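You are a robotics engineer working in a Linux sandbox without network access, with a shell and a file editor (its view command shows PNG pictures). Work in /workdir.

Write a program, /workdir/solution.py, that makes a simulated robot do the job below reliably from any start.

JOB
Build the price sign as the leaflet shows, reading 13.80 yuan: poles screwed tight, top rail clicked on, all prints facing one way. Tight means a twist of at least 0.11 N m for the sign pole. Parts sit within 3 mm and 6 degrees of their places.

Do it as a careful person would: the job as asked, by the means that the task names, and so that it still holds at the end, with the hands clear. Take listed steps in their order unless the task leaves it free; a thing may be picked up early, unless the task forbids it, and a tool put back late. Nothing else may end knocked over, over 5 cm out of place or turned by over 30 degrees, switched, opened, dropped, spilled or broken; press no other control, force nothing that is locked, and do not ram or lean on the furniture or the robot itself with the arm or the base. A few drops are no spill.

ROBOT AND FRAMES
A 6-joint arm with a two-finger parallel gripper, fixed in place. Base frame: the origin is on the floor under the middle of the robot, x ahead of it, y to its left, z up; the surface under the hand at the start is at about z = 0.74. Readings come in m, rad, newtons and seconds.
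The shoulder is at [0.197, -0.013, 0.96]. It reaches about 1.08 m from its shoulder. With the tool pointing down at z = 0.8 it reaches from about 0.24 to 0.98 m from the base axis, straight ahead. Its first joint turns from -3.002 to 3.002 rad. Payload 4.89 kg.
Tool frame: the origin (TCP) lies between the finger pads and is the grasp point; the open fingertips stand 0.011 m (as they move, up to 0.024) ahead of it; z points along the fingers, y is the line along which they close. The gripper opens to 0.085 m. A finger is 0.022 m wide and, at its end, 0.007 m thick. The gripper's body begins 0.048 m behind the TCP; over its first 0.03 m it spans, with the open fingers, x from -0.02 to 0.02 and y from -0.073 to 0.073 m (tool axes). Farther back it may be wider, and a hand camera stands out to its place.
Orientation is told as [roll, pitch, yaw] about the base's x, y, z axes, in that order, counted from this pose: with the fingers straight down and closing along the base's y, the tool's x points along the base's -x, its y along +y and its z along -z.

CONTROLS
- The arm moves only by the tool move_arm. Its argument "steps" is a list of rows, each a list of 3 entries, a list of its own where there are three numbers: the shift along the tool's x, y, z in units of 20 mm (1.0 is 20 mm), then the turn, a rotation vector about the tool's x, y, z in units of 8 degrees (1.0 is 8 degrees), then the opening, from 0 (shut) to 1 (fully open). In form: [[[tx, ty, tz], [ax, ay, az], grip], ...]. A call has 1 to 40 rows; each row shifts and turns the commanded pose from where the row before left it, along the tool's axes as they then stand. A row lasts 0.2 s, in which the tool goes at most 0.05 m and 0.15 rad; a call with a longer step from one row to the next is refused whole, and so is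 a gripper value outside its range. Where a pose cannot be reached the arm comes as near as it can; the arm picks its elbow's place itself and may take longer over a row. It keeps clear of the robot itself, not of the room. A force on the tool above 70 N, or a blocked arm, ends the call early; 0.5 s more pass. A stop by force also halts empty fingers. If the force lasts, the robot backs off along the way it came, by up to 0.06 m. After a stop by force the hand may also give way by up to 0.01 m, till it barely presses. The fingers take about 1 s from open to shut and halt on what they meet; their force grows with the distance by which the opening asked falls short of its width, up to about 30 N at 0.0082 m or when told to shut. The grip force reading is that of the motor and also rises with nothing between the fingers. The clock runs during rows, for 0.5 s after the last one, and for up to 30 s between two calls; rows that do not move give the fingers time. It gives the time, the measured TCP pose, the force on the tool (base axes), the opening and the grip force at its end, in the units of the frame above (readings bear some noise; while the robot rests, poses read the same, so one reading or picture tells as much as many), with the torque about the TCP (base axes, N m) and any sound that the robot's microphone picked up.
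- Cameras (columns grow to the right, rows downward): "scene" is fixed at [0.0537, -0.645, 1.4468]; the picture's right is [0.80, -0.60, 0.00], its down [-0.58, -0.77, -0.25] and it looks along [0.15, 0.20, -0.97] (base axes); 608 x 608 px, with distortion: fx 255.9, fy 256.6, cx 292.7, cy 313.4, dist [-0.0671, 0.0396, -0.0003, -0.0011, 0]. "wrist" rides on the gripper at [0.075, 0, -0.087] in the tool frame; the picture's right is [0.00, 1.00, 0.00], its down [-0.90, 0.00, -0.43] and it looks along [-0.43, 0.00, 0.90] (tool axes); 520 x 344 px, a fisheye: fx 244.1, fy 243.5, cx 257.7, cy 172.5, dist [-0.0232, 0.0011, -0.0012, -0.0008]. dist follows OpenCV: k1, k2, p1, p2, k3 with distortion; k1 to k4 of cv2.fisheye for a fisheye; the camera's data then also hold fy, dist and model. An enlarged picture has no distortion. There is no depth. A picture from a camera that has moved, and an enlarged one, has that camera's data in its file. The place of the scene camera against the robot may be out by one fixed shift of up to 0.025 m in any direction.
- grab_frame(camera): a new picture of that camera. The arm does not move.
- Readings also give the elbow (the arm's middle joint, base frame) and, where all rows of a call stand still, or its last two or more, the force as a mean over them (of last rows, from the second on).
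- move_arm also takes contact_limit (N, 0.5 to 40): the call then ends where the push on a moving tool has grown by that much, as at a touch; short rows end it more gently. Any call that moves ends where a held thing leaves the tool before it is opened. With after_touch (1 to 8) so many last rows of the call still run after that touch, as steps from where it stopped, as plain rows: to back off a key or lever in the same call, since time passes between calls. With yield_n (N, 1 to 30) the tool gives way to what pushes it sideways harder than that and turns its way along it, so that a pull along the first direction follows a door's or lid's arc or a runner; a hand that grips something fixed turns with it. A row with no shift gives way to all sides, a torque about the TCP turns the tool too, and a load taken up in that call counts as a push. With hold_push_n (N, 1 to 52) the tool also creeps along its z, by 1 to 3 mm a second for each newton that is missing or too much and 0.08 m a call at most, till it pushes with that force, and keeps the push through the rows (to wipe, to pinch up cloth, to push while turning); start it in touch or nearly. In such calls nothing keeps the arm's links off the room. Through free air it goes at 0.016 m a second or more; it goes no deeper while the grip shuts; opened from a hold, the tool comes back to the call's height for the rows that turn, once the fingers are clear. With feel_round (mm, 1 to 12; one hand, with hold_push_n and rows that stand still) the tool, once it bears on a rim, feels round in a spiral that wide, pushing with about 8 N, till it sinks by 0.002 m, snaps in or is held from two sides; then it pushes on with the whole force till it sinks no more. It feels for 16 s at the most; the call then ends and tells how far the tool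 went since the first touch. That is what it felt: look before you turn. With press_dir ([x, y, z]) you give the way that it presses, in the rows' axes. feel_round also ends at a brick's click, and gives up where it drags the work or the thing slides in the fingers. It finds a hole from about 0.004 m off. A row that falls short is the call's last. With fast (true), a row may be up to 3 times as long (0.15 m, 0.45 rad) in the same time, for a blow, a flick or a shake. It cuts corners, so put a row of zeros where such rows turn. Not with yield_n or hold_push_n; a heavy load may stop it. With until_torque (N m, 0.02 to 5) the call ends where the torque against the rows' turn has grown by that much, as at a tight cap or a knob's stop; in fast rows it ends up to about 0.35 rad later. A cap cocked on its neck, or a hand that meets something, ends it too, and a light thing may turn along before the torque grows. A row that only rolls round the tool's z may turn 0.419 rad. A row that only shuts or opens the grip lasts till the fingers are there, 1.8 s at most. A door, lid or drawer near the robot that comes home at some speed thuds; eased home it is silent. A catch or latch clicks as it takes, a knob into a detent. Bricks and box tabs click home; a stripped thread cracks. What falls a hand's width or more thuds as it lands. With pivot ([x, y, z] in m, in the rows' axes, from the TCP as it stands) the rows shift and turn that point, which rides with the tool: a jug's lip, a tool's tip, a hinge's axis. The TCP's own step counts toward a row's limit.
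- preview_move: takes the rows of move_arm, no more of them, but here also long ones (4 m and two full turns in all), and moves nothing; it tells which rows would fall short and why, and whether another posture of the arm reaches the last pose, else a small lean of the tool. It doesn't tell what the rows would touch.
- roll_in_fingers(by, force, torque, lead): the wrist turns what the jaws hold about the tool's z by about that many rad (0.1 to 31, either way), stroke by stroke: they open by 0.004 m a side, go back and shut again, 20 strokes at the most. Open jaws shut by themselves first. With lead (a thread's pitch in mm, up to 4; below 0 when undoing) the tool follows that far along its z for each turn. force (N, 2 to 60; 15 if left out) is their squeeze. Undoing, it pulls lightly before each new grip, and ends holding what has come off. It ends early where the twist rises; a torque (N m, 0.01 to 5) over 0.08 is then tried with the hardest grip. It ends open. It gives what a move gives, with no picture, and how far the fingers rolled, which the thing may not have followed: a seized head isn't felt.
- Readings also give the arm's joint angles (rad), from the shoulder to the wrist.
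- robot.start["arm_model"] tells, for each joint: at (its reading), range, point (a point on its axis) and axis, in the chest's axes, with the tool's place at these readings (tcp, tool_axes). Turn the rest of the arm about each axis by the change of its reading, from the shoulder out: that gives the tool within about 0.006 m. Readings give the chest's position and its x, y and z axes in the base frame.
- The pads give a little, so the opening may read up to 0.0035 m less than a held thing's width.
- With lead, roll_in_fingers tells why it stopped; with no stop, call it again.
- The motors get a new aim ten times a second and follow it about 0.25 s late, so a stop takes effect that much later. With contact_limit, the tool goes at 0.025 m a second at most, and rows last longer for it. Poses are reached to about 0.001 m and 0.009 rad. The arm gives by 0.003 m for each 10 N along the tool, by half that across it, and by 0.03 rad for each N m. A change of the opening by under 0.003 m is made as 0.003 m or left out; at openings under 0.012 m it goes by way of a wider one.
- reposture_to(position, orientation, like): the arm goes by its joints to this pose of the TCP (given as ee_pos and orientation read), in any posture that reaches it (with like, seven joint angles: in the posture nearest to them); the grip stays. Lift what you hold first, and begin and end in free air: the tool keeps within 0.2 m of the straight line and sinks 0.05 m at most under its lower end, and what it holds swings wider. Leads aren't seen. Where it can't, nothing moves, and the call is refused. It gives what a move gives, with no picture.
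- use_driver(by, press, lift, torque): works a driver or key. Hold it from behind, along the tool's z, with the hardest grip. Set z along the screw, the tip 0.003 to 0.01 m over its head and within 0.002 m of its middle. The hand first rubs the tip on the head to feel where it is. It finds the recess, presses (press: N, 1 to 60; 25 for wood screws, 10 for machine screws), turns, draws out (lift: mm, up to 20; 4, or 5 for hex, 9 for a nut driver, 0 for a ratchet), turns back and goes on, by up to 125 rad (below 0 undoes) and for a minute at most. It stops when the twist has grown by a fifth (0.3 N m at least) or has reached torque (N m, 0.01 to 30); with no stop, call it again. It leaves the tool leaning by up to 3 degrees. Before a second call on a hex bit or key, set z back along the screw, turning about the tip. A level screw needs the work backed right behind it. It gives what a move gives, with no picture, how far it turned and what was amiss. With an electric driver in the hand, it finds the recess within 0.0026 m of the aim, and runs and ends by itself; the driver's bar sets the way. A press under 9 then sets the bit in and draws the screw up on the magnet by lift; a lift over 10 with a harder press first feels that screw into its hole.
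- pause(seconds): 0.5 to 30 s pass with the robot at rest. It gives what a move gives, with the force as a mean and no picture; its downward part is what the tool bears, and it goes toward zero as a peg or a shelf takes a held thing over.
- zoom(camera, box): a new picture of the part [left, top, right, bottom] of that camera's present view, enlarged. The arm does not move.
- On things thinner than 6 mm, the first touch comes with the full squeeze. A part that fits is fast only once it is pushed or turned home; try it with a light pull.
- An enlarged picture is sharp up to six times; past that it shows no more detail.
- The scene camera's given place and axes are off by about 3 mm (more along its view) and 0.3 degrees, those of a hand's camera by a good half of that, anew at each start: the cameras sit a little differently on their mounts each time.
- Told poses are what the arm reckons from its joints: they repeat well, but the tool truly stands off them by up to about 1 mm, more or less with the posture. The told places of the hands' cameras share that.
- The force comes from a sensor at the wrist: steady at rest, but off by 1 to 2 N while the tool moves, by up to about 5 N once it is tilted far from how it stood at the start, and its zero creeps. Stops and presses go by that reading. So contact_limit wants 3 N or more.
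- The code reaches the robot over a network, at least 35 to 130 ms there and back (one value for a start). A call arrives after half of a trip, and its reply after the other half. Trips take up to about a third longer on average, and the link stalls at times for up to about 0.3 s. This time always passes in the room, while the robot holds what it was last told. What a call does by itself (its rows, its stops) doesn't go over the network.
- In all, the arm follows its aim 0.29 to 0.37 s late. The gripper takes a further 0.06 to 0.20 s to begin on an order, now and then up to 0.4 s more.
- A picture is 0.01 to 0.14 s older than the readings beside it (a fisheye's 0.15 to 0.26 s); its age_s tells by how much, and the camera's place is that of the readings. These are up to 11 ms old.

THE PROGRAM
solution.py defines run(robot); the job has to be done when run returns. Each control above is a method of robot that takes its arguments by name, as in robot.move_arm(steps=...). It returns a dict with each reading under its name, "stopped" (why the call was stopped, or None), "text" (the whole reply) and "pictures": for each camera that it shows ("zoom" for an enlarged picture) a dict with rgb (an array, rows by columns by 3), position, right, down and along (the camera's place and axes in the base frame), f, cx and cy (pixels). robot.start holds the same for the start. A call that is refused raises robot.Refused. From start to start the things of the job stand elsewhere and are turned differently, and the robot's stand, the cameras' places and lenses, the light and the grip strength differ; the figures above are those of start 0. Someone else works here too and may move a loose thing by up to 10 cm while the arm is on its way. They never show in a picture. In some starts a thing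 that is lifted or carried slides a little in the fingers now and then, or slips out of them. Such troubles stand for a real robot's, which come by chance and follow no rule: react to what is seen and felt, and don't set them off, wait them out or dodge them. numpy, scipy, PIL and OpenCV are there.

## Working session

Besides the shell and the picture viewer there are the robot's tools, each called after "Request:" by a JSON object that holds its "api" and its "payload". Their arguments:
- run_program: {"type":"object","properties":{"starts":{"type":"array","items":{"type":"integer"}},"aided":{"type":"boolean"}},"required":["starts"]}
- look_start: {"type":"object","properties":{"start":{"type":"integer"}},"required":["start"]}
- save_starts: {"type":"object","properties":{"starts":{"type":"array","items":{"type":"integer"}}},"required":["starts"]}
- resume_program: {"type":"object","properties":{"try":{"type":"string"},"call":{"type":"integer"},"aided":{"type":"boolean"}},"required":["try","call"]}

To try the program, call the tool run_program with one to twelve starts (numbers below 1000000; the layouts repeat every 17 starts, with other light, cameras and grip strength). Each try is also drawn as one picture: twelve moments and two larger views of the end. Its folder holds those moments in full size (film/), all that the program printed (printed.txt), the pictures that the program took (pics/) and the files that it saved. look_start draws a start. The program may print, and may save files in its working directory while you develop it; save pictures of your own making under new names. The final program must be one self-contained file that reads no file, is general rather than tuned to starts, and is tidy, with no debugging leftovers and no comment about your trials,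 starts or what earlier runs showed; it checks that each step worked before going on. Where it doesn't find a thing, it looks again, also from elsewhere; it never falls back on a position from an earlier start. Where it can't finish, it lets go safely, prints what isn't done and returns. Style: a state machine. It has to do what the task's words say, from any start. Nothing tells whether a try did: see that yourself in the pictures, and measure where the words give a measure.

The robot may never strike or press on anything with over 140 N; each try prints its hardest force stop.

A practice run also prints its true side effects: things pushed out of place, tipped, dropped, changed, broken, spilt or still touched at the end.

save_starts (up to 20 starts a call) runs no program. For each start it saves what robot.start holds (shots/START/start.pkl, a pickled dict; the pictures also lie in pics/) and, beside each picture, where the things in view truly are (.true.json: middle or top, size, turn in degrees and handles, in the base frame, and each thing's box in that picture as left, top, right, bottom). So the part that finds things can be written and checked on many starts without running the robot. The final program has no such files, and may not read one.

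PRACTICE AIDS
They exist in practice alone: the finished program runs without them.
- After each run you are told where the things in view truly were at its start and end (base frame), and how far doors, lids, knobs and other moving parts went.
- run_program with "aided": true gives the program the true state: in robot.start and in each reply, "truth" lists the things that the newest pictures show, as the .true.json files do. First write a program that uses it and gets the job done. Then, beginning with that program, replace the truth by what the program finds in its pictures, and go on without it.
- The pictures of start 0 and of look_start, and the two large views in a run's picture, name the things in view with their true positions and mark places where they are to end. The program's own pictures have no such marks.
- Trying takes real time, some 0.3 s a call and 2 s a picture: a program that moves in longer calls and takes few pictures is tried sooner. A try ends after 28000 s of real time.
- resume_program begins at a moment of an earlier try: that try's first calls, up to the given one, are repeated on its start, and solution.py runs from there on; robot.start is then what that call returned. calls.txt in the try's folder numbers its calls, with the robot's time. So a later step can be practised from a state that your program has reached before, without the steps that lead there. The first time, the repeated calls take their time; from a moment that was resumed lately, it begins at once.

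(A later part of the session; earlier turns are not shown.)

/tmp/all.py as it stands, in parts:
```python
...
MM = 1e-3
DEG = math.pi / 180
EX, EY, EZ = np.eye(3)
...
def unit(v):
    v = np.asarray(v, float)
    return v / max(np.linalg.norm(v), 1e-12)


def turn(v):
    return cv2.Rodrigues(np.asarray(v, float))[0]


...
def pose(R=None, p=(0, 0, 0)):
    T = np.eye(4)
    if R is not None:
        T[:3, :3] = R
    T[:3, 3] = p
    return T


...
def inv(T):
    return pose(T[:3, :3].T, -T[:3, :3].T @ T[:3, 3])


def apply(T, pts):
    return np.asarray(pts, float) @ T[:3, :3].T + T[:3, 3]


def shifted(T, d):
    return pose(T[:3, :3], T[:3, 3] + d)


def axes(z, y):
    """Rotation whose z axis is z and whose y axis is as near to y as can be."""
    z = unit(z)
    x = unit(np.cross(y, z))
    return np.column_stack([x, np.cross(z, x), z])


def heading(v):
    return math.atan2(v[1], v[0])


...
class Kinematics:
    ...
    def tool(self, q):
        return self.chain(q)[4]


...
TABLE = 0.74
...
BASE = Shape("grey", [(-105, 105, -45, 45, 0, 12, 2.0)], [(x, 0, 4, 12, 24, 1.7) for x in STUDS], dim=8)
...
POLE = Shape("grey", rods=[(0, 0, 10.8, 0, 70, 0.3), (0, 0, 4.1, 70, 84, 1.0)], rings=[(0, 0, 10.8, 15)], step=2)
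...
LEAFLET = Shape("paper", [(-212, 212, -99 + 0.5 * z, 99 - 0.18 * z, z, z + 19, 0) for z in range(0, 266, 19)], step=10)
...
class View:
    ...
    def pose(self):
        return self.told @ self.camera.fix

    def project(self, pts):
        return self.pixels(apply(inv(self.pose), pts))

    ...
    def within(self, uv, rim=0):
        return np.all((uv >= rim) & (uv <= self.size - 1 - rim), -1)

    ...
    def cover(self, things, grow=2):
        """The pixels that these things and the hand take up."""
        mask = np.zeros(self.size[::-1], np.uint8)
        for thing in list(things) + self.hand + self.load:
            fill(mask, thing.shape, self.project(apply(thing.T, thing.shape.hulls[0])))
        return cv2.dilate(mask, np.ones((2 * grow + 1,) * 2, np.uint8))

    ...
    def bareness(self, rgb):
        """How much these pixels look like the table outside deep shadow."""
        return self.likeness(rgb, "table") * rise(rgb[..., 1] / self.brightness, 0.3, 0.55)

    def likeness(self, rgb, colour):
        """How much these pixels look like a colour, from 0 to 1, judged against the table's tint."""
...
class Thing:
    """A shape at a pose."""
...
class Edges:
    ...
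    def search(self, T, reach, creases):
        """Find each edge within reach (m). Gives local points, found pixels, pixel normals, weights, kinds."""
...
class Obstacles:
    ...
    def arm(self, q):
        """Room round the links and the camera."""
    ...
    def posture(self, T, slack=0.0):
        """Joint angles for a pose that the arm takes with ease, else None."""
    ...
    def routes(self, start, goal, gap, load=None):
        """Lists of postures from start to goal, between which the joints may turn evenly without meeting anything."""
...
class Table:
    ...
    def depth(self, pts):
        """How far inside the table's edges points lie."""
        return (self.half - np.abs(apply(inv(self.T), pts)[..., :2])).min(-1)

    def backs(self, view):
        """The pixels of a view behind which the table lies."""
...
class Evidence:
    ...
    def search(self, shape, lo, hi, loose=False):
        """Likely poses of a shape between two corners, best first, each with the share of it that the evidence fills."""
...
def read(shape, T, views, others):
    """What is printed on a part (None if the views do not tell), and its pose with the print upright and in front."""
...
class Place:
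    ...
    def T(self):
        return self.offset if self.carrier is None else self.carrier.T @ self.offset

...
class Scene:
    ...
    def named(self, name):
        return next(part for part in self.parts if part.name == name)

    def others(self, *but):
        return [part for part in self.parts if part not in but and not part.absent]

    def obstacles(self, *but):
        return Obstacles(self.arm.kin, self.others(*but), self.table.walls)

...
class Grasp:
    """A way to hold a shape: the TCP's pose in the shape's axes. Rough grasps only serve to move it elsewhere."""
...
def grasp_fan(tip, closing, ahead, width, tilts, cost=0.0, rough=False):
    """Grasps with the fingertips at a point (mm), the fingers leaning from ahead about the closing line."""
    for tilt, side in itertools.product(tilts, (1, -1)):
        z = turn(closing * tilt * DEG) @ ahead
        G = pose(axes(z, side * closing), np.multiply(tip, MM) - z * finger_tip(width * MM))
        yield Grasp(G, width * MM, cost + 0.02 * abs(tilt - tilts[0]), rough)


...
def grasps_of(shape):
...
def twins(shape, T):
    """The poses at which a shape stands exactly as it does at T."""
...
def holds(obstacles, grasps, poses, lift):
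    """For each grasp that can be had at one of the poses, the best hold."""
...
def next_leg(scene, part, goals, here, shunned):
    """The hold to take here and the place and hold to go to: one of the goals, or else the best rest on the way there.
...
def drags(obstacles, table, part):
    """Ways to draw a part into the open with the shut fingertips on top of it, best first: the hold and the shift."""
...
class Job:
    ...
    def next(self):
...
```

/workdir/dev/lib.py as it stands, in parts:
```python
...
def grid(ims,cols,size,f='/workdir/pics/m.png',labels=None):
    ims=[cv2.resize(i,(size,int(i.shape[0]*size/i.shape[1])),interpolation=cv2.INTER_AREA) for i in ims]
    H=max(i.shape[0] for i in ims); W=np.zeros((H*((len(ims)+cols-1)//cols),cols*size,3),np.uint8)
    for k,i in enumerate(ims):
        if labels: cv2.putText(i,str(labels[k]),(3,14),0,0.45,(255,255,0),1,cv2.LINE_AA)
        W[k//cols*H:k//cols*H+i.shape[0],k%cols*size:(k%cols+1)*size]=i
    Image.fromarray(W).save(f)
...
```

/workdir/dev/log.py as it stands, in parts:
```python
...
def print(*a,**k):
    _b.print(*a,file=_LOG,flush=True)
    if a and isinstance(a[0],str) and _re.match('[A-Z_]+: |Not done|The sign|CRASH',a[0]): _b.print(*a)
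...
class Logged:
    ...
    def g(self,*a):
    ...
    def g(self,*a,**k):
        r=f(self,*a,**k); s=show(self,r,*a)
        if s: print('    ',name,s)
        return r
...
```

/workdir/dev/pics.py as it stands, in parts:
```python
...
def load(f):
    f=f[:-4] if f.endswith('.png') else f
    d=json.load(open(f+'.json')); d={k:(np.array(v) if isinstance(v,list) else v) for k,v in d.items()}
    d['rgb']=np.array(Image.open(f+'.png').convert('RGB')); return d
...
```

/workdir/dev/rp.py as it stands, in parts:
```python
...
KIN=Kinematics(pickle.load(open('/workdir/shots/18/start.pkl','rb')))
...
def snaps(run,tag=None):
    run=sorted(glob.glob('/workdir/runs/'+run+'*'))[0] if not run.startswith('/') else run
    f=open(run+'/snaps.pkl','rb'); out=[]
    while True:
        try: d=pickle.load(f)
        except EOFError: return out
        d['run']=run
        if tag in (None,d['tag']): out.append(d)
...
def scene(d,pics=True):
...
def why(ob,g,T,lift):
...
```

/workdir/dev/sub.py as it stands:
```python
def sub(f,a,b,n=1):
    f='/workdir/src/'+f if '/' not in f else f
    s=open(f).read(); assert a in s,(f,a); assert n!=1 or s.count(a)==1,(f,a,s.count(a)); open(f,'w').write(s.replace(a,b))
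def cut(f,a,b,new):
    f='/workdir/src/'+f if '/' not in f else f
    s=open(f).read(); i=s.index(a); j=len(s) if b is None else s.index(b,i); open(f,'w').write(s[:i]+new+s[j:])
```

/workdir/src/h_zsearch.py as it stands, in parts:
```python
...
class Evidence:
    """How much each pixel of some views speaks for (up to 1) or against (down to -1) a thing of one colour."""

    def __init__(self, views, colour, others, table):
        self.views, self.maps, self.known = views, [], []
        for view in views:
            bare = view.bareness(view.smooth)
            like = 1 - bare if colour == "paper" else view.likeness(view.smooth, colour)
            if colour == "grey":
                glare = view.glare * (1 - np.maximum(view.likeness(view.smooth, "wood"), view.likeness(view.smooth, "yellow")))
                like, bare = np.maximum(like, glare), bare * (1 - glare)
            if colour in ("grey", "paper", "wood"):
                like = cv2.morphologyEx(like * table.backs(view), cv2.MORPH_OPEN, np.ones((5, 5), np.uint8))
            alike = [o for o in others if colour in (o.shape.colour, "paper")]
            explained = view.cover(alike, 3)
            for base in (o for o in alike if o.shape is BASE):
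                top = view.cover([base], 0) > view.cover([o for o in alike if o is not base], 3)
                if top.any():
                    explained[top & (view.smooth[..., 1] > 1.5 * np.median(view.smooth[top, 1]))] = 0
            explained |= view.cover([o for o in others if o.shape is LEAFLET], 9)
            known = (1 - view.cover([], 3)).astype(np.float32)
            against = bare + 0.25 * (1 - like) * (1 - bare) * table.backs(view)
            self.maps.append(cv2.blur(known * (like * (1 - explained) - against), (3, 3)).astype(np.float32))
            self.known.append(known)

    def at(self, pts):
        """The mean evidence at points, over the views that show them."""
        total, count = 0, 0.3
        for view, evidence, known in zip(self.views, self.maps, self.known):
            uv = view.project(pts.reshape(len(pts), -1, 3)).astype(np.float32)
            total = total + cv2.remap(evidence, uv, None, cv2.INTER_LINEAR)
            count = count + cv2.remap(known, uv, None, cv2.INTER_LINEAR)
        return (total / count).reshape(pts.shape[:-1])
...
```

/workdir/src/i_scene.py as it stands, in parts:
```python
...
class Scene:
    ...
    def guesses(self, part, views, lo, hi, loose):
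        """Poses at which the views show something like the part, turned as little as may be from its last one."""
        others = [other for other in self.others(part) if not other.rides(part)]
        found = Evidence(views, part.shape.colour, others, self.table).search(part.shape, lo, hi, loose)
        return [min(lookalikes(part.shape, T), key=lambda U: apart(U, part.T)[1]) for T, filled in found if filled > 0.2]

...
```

View /workdir/pics/m.png

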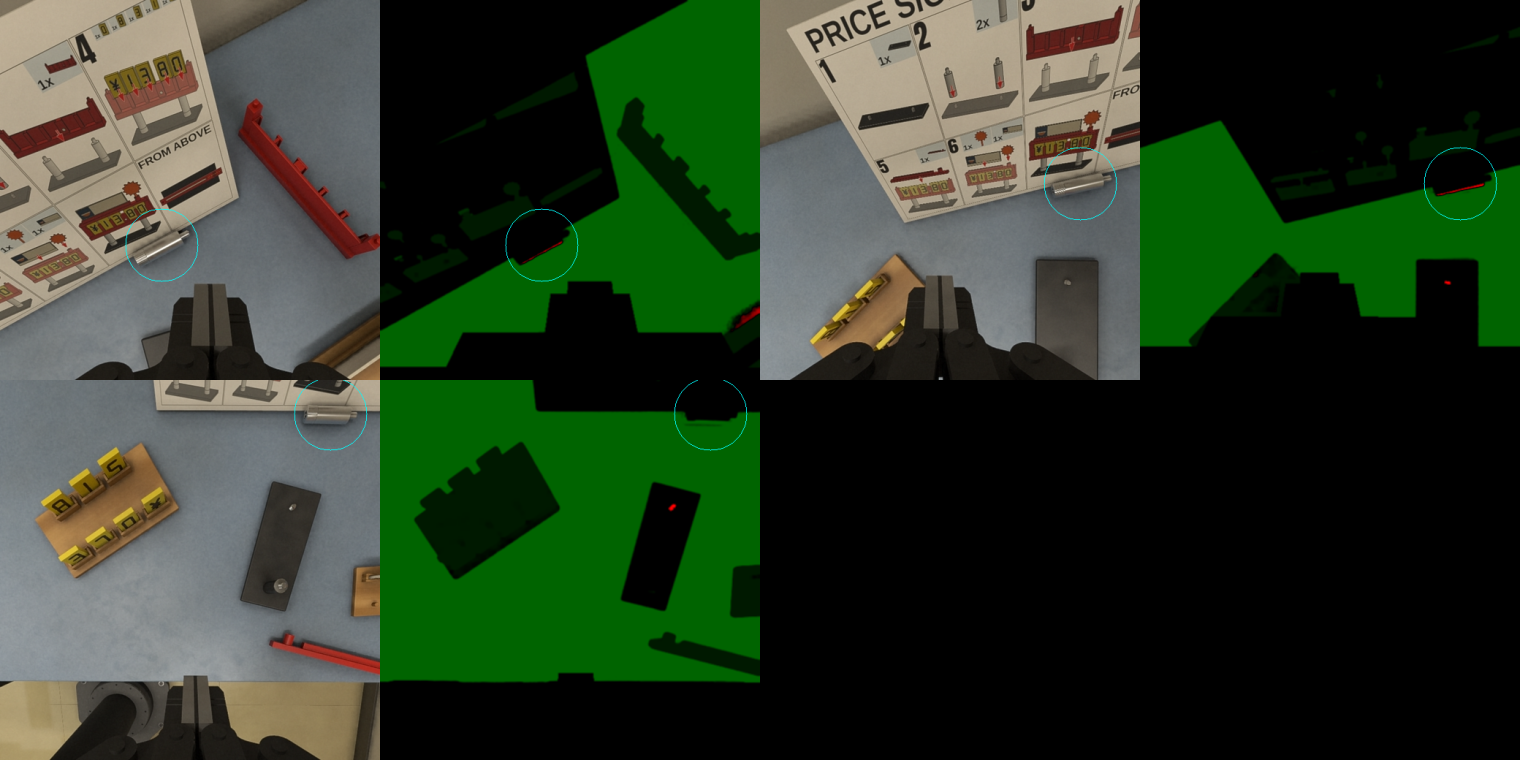

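```bash
cd /workdir; cat > /tmp/s3.py <<'EOF'
import glob,re
n=0
for r in sorted(glob.glob('/workdir/runs/03[2-5]*')):
    L=open(r+'/log.txt').read().split('\n'); part=None; picks=0; out=[]
    for i,l in enumerate(L):
        m=re.search(r' plan (.*?) rough=(\w+) w=(\d+)',l)
        if m: part=m.group(1)+('R' if m.group(2)=='True' else '')+m.group(3)
        m=re.search(r't: ([\d.]+); ee_pos: \[(.*?)\].*finger_gap: ([\d.]+)',l)
        if m:
            t=float(m.group(1)); p=[float(x) for x in m.group(2).split(',')]
            if "'contact_limit': 7" in l: t0,p0=None,p; picks+=1
            elif picks and t0 is None: t0=t
        if 'left the tool' in l and not any('INJECT' in x for x in L[i-2:i]):
            out.append('%s dt%.1f dz%.0f dxy%.0f'%(part,t-t0,(p[2]-p0[2])*1000,((p[0]-p0[0])**2+(p[1]-p0[1])**2)**.5*1000))
    n+=picks
    if out: print(r[-11:],picks,out)
print(n,len(glob.glob('/workdir/runs/03[2-5]*')))
EOF
python3 /tmp/s3.py
```

```text
032_start21 20 ['frame4 dt1.7 dz45 dxy0', 'tile8 dt4.2 dz119 dxy159']
032_start28 17 ['top rail12 dt3.7 dz74 dxy96']
032_start29 13 ['name card4 dt3.4 dz95 dxy60']
033_start16 31 ['pole22 dt1.4 dz33 dxy0']
033_start29 23 ['tile8 dt5.2 dz148 dxy300']
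034_start38 18 ['top rail12 dt1.8 dz46 dxy0']
034_start40 17 ['frame16 dt2.0 dz45 dxy0']
034_start41 19 ['pole22 dt1.5 dz34 dxy0', 'tile8 dt4.2 dz153 dxy159']
034_start43 17 ['tile8 dt4.2 dz108 dxy58']
034_start44 16 ['pole22 dt1.8 dz45 dxy1']
034_start46 15 ['frameR14 dt7.4 dz109 dxy286']
035_start55 20 ['top rail12 dt4.2 dz115 dxy117']
035_start56 22 ['name cardR60 dt0.0 dz6 dxy1']
035_start57 24 ['name card4 dt1.7 dz45 dxy0']
763 48
```

```bash
cd /workdir; for p in "51 set.the.frame" "53 screw.on" "56 put.in.the.star" "58 put.in.the.star"; do set -- $p; grep -B3 -A3 "INJECT: drop $2" runs/035_start$1/log.txt | grep -o -E "ee_pos: \[[^]]*\]|heard.*|INJECT.*" | tr '\n' ' ' | cut -c1-330; echo; done; cat > dev/t_z.py <<'EOF'
exec(open('/workdir/dev/rp.py').read())
for run in sorted(glob.glob('/workdir/runs/034_*'))+glob.glob('/workdir/runs/035_start5[0-3]')+glob.glob('/workdir/runs/035_start49'):
    out=[]; seen=set()
    for d in snaps(run,'plan'):
        sc=scene(d,False); p=sc.part
        if sc.arm.load or (p.name in seen and p.name!='pole'): continue
        seen.add(p.name); ob=sc.obstacles(p)
        here=holds(ob,grasps_of(p.shape),twins(p.shape,p.T),0.045); leg=next_leg(sc,p,[sc.goal],here,collections.Counter())
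        if not leg: continue
        a,pl,b=leg; q0=ob.posture(shifted(a.T@a.grasp.G,0.045*EZ)); load=Thing(p.shape,inv(b.grasp.G)); q1=ob.posture(shifted(b.T@b.grasp.G,(pl.entry+0.03)*EZ))
        r=next(ob.routes(q0,q1,b.grasp.width,load),None)
        if not r: continue
        qs=[q0]+r; M=np.array([apply(KIN.tool(x+(y-x)*s)@load.T,p.shape.middle) for x,y in zip(qs,qs[1:]) for s in np.linspace(0,1,12)])
        dep=sc.table.depth(M); out.append('%s%s %.0f/%.0f h%.0f'%(p.name[:4],'' if pl is sc.goal else '*',dep.min()*100,min(dep[0],dep[-1])*100,(M[:,2].max()-TABLE)*100))
    print(run[-2:],' | '.join(out),flush=True)
EOF
timeout 560 python3 dev/t_z.py
```

```text
ee_pos: [-0.059, -0.689, 0.839] ee_pos: [-0.0506, -0.6872, 0.9291] INJECT: drop set the frame on the poles 5 34 ee_pos: [-0.0505, -0.6873, 0.929] heard: thud, thud, thud ee_pos: [-0.0506, -0.6873, 0.929] ee_pos: [-0.0506, -0.6873, 0.929] 

ee_pos: [0.7406, 0.4023, 0.8137] ee_pos: [0.7043, 0.4191, 0.8148] INJECT: drop screw on the first pole 4 32 ee_pos: [0.7045, 0.419, 0.815] ee_pos: [0.7045, 0.419, 0.815] heard: thud, thud, thud ee_pos: [0.7045, 0.419, 0.815] 

ee_pos: [0.7505, 0.6003, 0.8695] ee_pos: [0.7105, 0.6014, 0.8889] INJECT: drop put in the starburst 4 26 ee_pos: [0.7106, 0.6013, 0.8888] ee_pos: [0.7106, 0.6013, 0.8888] heard: thud ee_pos: [0.7106, 0.6013, 0.8888] 

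ee_pos: [0.8561, 0.4874, 0.87] ee_pos: [0.7648, 0.5493, 0.939] INJECT: drop put in the starburst 6 15 ee_pos: [0.7649, 0.5492, 0.9392] heard: thud ee_pos: [0.7649, 0.5492, 0.9392] ee_pos: [0.7648, 0.5492, 0.9392] 

37 pole 6/6 h14 | pole 6/6 h15 | fram* 14/14 h16 | tile 31/31 h24 | top * 2/14 h27 | name 17/17 h28 | star 10/10 h30
38 pole 20/20 h14 | pole* 31/31 h6 | pole 1/8 h32 | fram* 24/26 h23 | tile 13/13 h24 | top * 24/26 h26 | name 15/15 h28 | star 7/7 h30
39 pole 13/13 h19 | pole 10/10 h14 | fram* 14/14 h17 | tile 27/27 h24 | top * 1/7 h21 | name 21/21 h33 | star 6/9 h30
40 pole* 10/10 h8 | pole 10/10 h19 | pole 5/5 h15 | fram 27/27 h31 | tile 30/30 h24 | top * 2/14 h28 | name 19/19 h28 | star 15/15 h30
41 pole 8/8 h19 | pole 5/8 h18 | fram 25/29 h18 | pole* 14/14 h14 | pole 14/14 h18 | tile 17/17 h24 | top * 9/12 h21 | name 25/28 h28 | star 22/22 h26
42 pole 9/12 h19 | pole 16/16 h19 | fram 29/29 h21 | tile 24/24 h24 | top  25/25 h25 | name 12/12 h28 | star 8/8 h30
43 pole 12/12 h19 | pole* 24/24 h13 | pole 20/20 h19 | fram 16/16 h21 | tile 21/21 h29 | top * 18/28 h28 | name 14/14 h28 | star 11/11 h30
44 pole* 10/10 h13 | pole 10/10 h19 | pole* 7/7 h15 | pole 10/10 h19 | pole 10/10 h19 | fram 27/27 h21 | tile 18/18 h24 | top  26/26 h25 | name 17/17 h28 | star 13/13 h30
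45 pole 13/13 h18 | pole* 7/10 h15 | pole* 7/10 h15 | pole 9/9 h18 | fram 27/27 h21 | tile 13/13 h24 | top * 22/22 h26 | name 16/16 h28 | star 13/13 h30
46 pole 7/7 h14 | pole 11/11 h14 | fram* 14/14 h17 | tile 11/11 h29 | top  9/9 h25 | name 10/10 h28 | star 7/7 h26
47 pole 8/8 h19 | pole 18/18 h25 | fram 29/31 h21 | tile 29/29 h24 | top  26/26 h25 | name 19/19 h28 | star 13/13 h30
```

```bash
cd /workdir; sed -n 1,75p src/b_shapes.py; grep -n "LEAFLET" src/*.py | cut -c1-170
```

```text
# ---------------------------------------------------------------- shapes

def box_corners(lo, hi):
    pick = np.array(list(itertools.product((False, True), repeat=3)))
    return np.where(pick, np.asarray(hi)[..., None, :], np.asarray(lo)[..., None, :]).reshape(-1, 3)


class Shape:
    """A part made of boxes and upright rods (given in mm), with sample points along its edges.

    box: (x0, x1, y0, y1, z0, z1, bevel); rod: (x, y, radius, z0, z1, bevel); ring: (x, y, radius, z);
    plate: (outline in x and z, half thickness). Edges below the height dim are lost in shadow.
    """

    def __init__(self, colour, boxes=(), rods=(), rings=(), plate=None, step=3.0, dim=-1.0):
        self.colour, self.dim = colour, dim * MM
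        self.step = step * MM
        self.boxes = np.array(boxes, float).reshape(-1, 7) * MM
        self.rods = np.array(rods, float).reshape(-1, 6) * MM
        self.rings = np.array(rings, float).reshape(-1, 4) * MM
        self.plate = None if plate is None else (np.array(plate[0], float) * MM, plate[1] * MM)
        self.lo, self.hi = self.boxes[:, 0:6:2], self.boxes[:, 1:6:2]
        self.samples = self._sample_edges()
        self.low, self.high = self.samples[0].min(0), self.samples[0].max(0)
        self.middle = (self.low + self.high) / 2
        self.radius = float(np.linalg.norm(self.high - self.low)) / 2

    def _spread(self, a, b):
        n = max(1, int(round(abs(b - a) / self.step + 0.21)))
        return a + (b - a) * (np.arange(n) + 0.5) / n

    def corners(self):
        return box_corners(self.low, self.high)

    def skin(self):
        """Points all over the surface, about two steps apart."""
        out = [self.samples[0]]
        for lo, hi in zip(self.lo, self.hi):
            for k in range(3):
                for face in (lo[k], hi[k]):
                    grid = [[face] if i == k else self._spread(lo[i], hi[i])[::2] for i in range(3)]
                    out.append(np.stack(np.meshgrid(*grid), -1).reshape(-1, 3))
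        for x, y, r, z0, z1, _ in self.rods:
            a, z = np.meshgrid(np.arange(12) * math.pi / 6, self._spread(z0, z1))
            out.append(np.stack([x + r * np.cos(a), y + r * np.sin(a), z], -1).reshape(-1, 3))
        if self.plate is not None:
            outline, mid = self.plate[0], self.plate[0].mean(0)
            out += [np.insert(mid + k * (outline - mid), 1, 0, axis=1) for k in (0.2, 0.45, 0.7)]
        pts = np.vstack(out)
        return pts[np.unique(np.round(pts / self.step).astype(int), axis=0, return_index=True)[1]]

    def blocks(self):
        """Lower and upper corners of boxes that together enclose the shape."""
        lo = [self.lo] + [[(x - r, y - r, z0)] for x, y, r, z0, _, _ in self.rods]
        hi = [self.hi] + [[(x + r, y + r, z1)] for x, y, r, _, z1, _ in self.rods]
        if self.plate is not None:
            lo.append([np.insert(self.plate[0].min(0), 1, -self.plate[1])])
            hi.append([np.insert(self.plate[0].max(0), 1, self.plate[1])])
        return np.vstack(lo), np.vstack(hi)

    def hulls(self):
        """Corner points of the convex pieces, and where in that list each piece ends."""
        pieces = [box_corners(lo, hi) for lo, hi in zip(self.lo, self.hi)]
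        a = np.arange(24) * math.pi / 6
        for x, y, r, z0, z1, _ in self.rods:
            pieces.append(np.column_stack([x + r * np.cos(a), y + r * np.sin(a), np.repeat((z0, z1), 12)]))
        if self.plate is not None:
            outline, half = self.plate
            smooth = (outline + np.roll(outline, 1, 0)) / 2
src/c_parts.py:81:LEAFLET = Shape("paper", [(-212, 212, -99 + 0.5 * z, 99 - 0.18 * z, z, z + 19, 0) for z in range(0, 266, 19)], step=10)
src/c_parts.py:88:INVENTORY = [("leaflet", LEAFLET), ("tile holder", TILE_HOLDER), ("card holder", CARD_HOLDER), ("frame", FRAME),
src/h_zsearch.py:24:            explained |= view.cover([o for o in others if o.shape is LEAFLET], 9)
src/i_scene.py:144:            if shape is LEAFLET:
src/i_scene.py:179:            if part.on is None and part.shape is not LEAFLET:
```

```bash
cd /workdir; python3 - <<'EOF'
import sys; sys.path.insert(0,'/workdir/dev')
from sub import *
cut('h_zsearch.py','    """How much each pixel of some views','            known = (1','''    """How much each pixel of some views speaks for (up to 1) or against (down to -1) a thing of one colour.

    The leaflet shows all colours: it is left out, with a rim of so many pixels (below zero to see its very foot).
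    """

    def __init__(self, views, colour, others, table, rim=9):
        self.views, self.maps, self.known = views, [], []
        for view in views:
            bare = view.bareness(view.smooth)
            like = 1 - bare if colour == "paper" else view.likeness(view.smooth, colour)
            if colour == "grey":
                glare = view.glare * (1 - np.maximum(view.likeness(view.smooth, "wood"), view.likeness(view.smooth, "yellow")))
                like, bare = np.maximum(like, glare), bare * (1 - glare)
            if colour in ("grey", "paper", "wood"):
                like = cv2.morphologyEx(like * table.backs(view), cv2.MORPH_OPEN, np.ones((5, 5), np.uint8))
            alike = [o for o in others if colour in (o.shape.colour, "paper")]
            explained = view.cover(alike, 3)
            for base in (o for o in alike if o.shape is BASE):
                top = view.cover([base], 0) > view.cover([o for o in alike if o is not base], 3)
                if top.any():
                    explained[top & (view.smooth[..., 1] > 1.5 * np.median(view.smooth[top, 1]))] = 0
            leaflet = view.cover([o for o in others if o.shape is LEAFLET], max(rim, 0))
            explained |= cv2.erode(leaflet, np.ones((1 - 2 * min(rim, 0),) * 2, np.uint8))
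''')
EOF
cat > dev/t_z.py <<'EOF'
exec(open('/workdir/dev/rp.py').read())
ds=[d for d in snaps('035_start49','guesses') if d['parts'][d['part']][0]=='pole' and len(d['views'])>3]
ims=[]; P=np.array([0.563,0.796,0.751])
for d in ds[:2]:
  sc=scene(d)
  for rim in (2,0,-3,-6):
    ev=Evidence(sc.views,'grey',sc.others(sc.part),sc.table,rim); r=ev.search(POLE,*sc.table.extent,True)
    print(rim,[((apply(T,POLE.middle)-P)*1000).round().tolist()+[round(f,2)] for T,f in r])
    if d is ds[0]:
        for v,m in list(zip(sc.views,ev.maps)):
            if v.within(v.project(P),5) and len(ims)%2<2 and sum(1 for _ in ims)<8: ims.append(np.dstack([np.clip(m,0,1)*255,np.clip(-m,0,1)*100,0*m]).astype(np.uint8)); break
grid(ims[:4],4,380)
lf=sc.named('leaflet'); print(lf.T[:3,3],heading(lf.T[:3,0])/DEG,apply(inv(lf.T),P)*1000)
p=sc.part; p.T=pose(axes(lf.T[:3,0],lf.T[:3,1]),P)@pose(p=-POLE.middle); p.absent=False; ob=sc.obstacles(p)
print(len(holds(ob,grasps_of(POLE),twins(POLE,p.T),0.045)),[(h.cost,w) for h,w in itertools.islice(drags(ob,sc.table,p),2)])
EOF
python3 dev/t_z.py | sed 's/np.float64//g'
```

```text
2 [[-5.0, 0.0, 6.0, np.float32(0.34)], [-8.0, -2.0, 18.0, np.float32(0.33)], [-7.0, -5.0, 36.0, np.float32(0.3)], [-7.0, -8.0, 53.0, np.float32(0.26)]]
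0 [[-4.0, -1.0, 8.0, np.float32(0.45)], [-8.0, -5.0, 34.0, np.float32(0.36)], [-8.0, -8.0, 53.0, np.float32(0.33)]]
-3 [[1.0, 1.0, 5.0, np.float32(0.64)], [0.0, -2.0, 12.0, np.float32(0.58)], [-4.0, 2.0, 1.0, np.float32(0.6)], [-10.0, -6.0, 43.0, np.float32(0.36)]]
-6 [[1.0, 1.0, 5.0, np.float32(0.78)], [-3.0, 2.0, 1.0, np.float32(0.76)]]
2 [[-8.0, 2.0, 5.0, np.float32(0.14)], [-7.0, -0.0, 9.0, np.float32(0.14)], [-7.0, -6.0, 19.0, np.float32(0.14)], [-14.0, -14.0, 37.0, np.float32(0.1)], [-7.0, -27.0, 61.0, np.float32(0.12)]]
0 [[-4.0, 2.0, 3.0, np.float32(0.26)], [-8.0, -2.0, 12.0, np.float32(0.24)], [-7.0, -6.0, 18.0, np.float32(0.24)], [-6.0, -11.0, 28.0, np.float32(0.23)], [-10.0, -22.0, 53.0, np.float32(0.19)]]
-3 [[-2.0, 2.0, 3.0, np.float32(0.47)], [-5.0, -6.0, 17.0, np.float32(0.44)], [-16.0, -18.0, 45.0, np.float32(0.29)], [-13.0, -22.0, 52.0, np.float32(0.3)], [-7.0, -18.0, 43.0, np.float32(0.29)]]
-6 [[2.0, -2.0, 11.0, np.float32(0.67)], [-3.0, 1.0, 5.0, np.float32(0.68)], [-0.0, -9.0, 24.0, np.float32(0.62)], [-13.0, -18.0, 45.0, np.float32(0.44)]]
[0.49 0.9  0.74] -0.5239391211231692 [  73.98 -106.28   11.  ]
4 [((0.3680594864818664), array([-0.  , -0.05,  0.  ])), ((0.3680594864818664), array([-0.02, -0.05,  0.  ]))]
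```

View /workdir/pics/m.png

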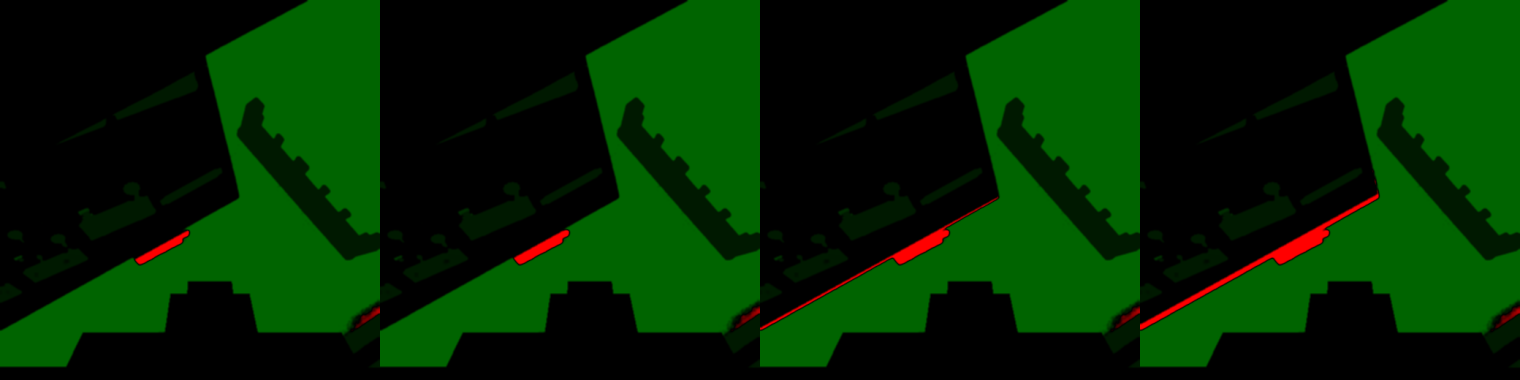

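```bash
cd /workdir; python3 - <<'EOF'
import sys; sys.path.insert(0,'/workdir/dev')
from sub import *
sub('i_scene.py','Evidence(views, part.shape.colour, others, self.table).search','Evidence(views, part.shape.colour, others, self.table, -3).search')
EOF
cat > dev/t_z.py <<'EOF'
exec(open('/workdir/dev/rp.py').read())
d=snaps('035_start58','plan')[-1]; sc=scene(d,False); p=sc.part; ob=sc.obstacles(p); print(p.middle,np.linalg.norm((p.middle-KIN.origin)[:2]),p.T[:3,1],sc.table.depth(p.middle))
print(collections.Counter(why(ob,g,p.T,0.045) for g in grasps_of(p.shape)))
out=unit((p.middle-KIN.origin)*(1,1,0))
for tilt in (25,35,45,55,62):
    print(tilt,[why(ob,Grasp(inv(p.T)@g.G,0,0,True),p.T,0.01) for a in (0,30,60) for g in grasp_fan((p.middle+0.004*EZ)/MM,turn(EZ*a*DEG)@np.cross(EZ,out),-EZ,0,(-tilt,))])
EOF
python3 dev/t_z.py; for r in 51 54; do dev/tr 035_start$r 3 0 140 | grep -B3 "no longer"; done;  dev/tr 035_start57 2 0 140 | grep -B2 "no longer"; dev/tr 035_start52 22 12 130 | grep -B22 -A12 "no tile reads"
```

```text
[0.85 0.67 0.74] 1.0357584280325076 [ 0. -0.  1.] 0.28978700044531763
Counter({'flat': 44, 'reach': 26, 'posture': 2, 'OK': 1, 'links': 1})
25 ['reach', 'reach', 'reach', 'reach', 'reach', 'reach']
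35 ['OK', 'posture', 'posture', 'posture', 'reach', 'reach']
45 ['links', 'posture', 'links', 'OK', 'reach', 'reach']
55 ['links', 'posture', 'links', 'OK', 'reach', 'reach']
62 ['links', 'posture', 'links', 'links', 'reach', 'reach']
 plan pole rough=False w=22 open=[40, 40] goal=True carrier=base z=[-0.9 0. -0.5] p=[18. 0. 54.1]
== take call 115 t 282
 fit 17 approach POLE BAD 0.00 0.00 0 [-0. -0. 0.] [-0. 0. 0.] ERR! [ -0.2 -71.9 28.4] tilt 90/90
TAKE: the pole is no longer where it was
 plan pole rough=False w=22 open=[40, 40] goal=True carrier=base z=[-0.9 0. -0.3] p=[19.8 0. 50.3]
== take call 161 t 344
 fit 21 approach POLE BAD 0.00 0.00 0 [0. 0. 0.] [-0. -0. -0.] ERR! [ -0.2 37.6 -53.8] tilt 90/90
TAKE: the pole is no longer where it was
 fit 134 inspect STAR OK 0.90 0.84 65 [ 4.3 0.1 -5. ] [0.1 1.7 0.1] ERR [-1. -0.1 2.3] tilt 2/2
 fit 135 line_up CLOSED_FRAME BAD 0.42 0.56 32 [-0. -0.6 -0. ] [-0. 0.2 -0.1] ERR [-0.8 -0. 0.4] tilt 0/0
PLACE: the frame is no longer where it was
--
 fit 139 inspect STAR OK 0.92 0.88 66 [ 0.2 0. -0.2] [0. 0.1 0.1] ERR [-0.1 0.2 1.9] tilt 0/0
 fit 140 line_up CLOSED_FRAME BAD 0.53 0.60 40 [ 0. -0.4 0. ] [-0. 0.2 -0.2] ERR [-0.7 0.2 0.3] tilt 0/0
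PLACE: the frame is no longer where it was
 [319] mv{13, cl4} [0.4176, 0.7724, 0.8753]; F[1.0, -0.1, 0.6]; gap 0.0041; TOUCH 12
 height 2.7 off [0.9 1. ]
== check call 321 t 762
 fit 46 settle STAND OK 0.95 0.86 188 [-0.2 -0.7 0.9] [0.1 0. 0. ] ERR [-1.3 -2.1 -1.4] tilt 0/0
 fit 47 settle FRAME OK 0.99 0.89 492 [-0. 1.4 0.2] [0.2 0. 0.1] ERR [-0.8 -1.3 -1.2] tilt 0/0
 error frame 1.3 0.2 0.2°
Done: set the frame on the poles.
== find call 329 t 772
 guesses tile holder [142 655 754] [141 656 754]
 fit 48 settle TILE_HOLDER OK 0.68 0.72 239 [ 0.3 -1.3 1.1] [ 0. -0.1 -0.2] 
 fit 49 settle TILE OK 0.95 0.92 117 [-0.1 1.1 -0.2] [-0.3 -0.1 0. ] ERR [-1. 0.1 -1.2] tilt 0/0
 read None 
 read 7 
 read 0 
 read None 
 read 8 
 read 1 
 read 5 
 fit 50 settle TILE_HOLDER OK 0.92 0.75 354 [ 0.1 1.5 -0.6] [-0.1 0.2 -0.1] 
 fit 51 settle TILE OK 0.97 0.96 90 [ 0.1 -0. 0.5] [ 0.3 -0.1 -0.2] ERR [-0.8 0. -0.8] tilt 0/0
 read 3 
 read None 
FIND: no tile reads Y
== recover call 345 t 796
 fit 52 settle STAND OK 0.97 0.94 203 [-0.2 0.7 -0.5] [-0.1 0.1 0. ] ERR [-1.5 -1.3 -1.9] tilt 0/0
 fit 53 settle FRAME OK 0.93 0.87 462 [ 0.1 -0.9 0.1] [ 0.2 -0.1 0. ] ERR [-0.8 -1.4 -1.7] tilt 0/0
== find call 353 t 808
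 fit 54 settle TILE_HOLDER OK 0.79 0.76 285 [-0. 0. -0.3] [0.1 0.1 0.1] 
 fit 55 settle TILE OK 0.97 0.96 129 [-0. -1.1 0.8] [ 0.3 -0.1 -0.1] ERR [-0.8 0.4 -1.6] tilt 0/0
 read Y 
 guesses tile holder [140 655 754] [140 654 754]
 fit 56 settle TILE_HOLDER OK 0.61 0.68 219 [-0.3 -1.7 0.3] [-0. 0.1 0. ] 
 fit 57 settle TILE OK 0.96 0.95 132 [0.1 1.3 0.1] [-0. -0.2 0.1] ERR [-0.9 0. -1.3] tilt 0/0
 read Y 
== plan call 369 t 831
```

```bash
cd /workdir; ls; wc -l src/*.py; cat dev/mk.sh; ls runs 2>/dev/null | tail -5; ls -d */ 
```

```text
__pycache__
dev
pics
runs
shots
solution.py
src
src_032
src_033
start0
   149 src/a_geom.py
   189 src/b_shapes.py
    89 src/c_parts.py
   360 src/d_vision.py
   135 src/e_world.py
   129 src/f_arm.py
    74 src/g_eyes.py
    55 src/h_table.py
   151 src/h_zsearch.py
    60 src/h_zzprints.py
   277 src/i_scene.py
   195 src/j_grasps.py
   219 src/k_hand.py
   291 src/l_job.py
  2373 total
#!/bin/bash
cd /workdir; cat "$@" > solution.py; python3 -m py_compile solution.py
035_start56
035_start57
035_start58
035_start59
035_start60
__pycache__/
dev/
pics/
runs/
shots/
src/
src_032/
src_033/
start0/
```

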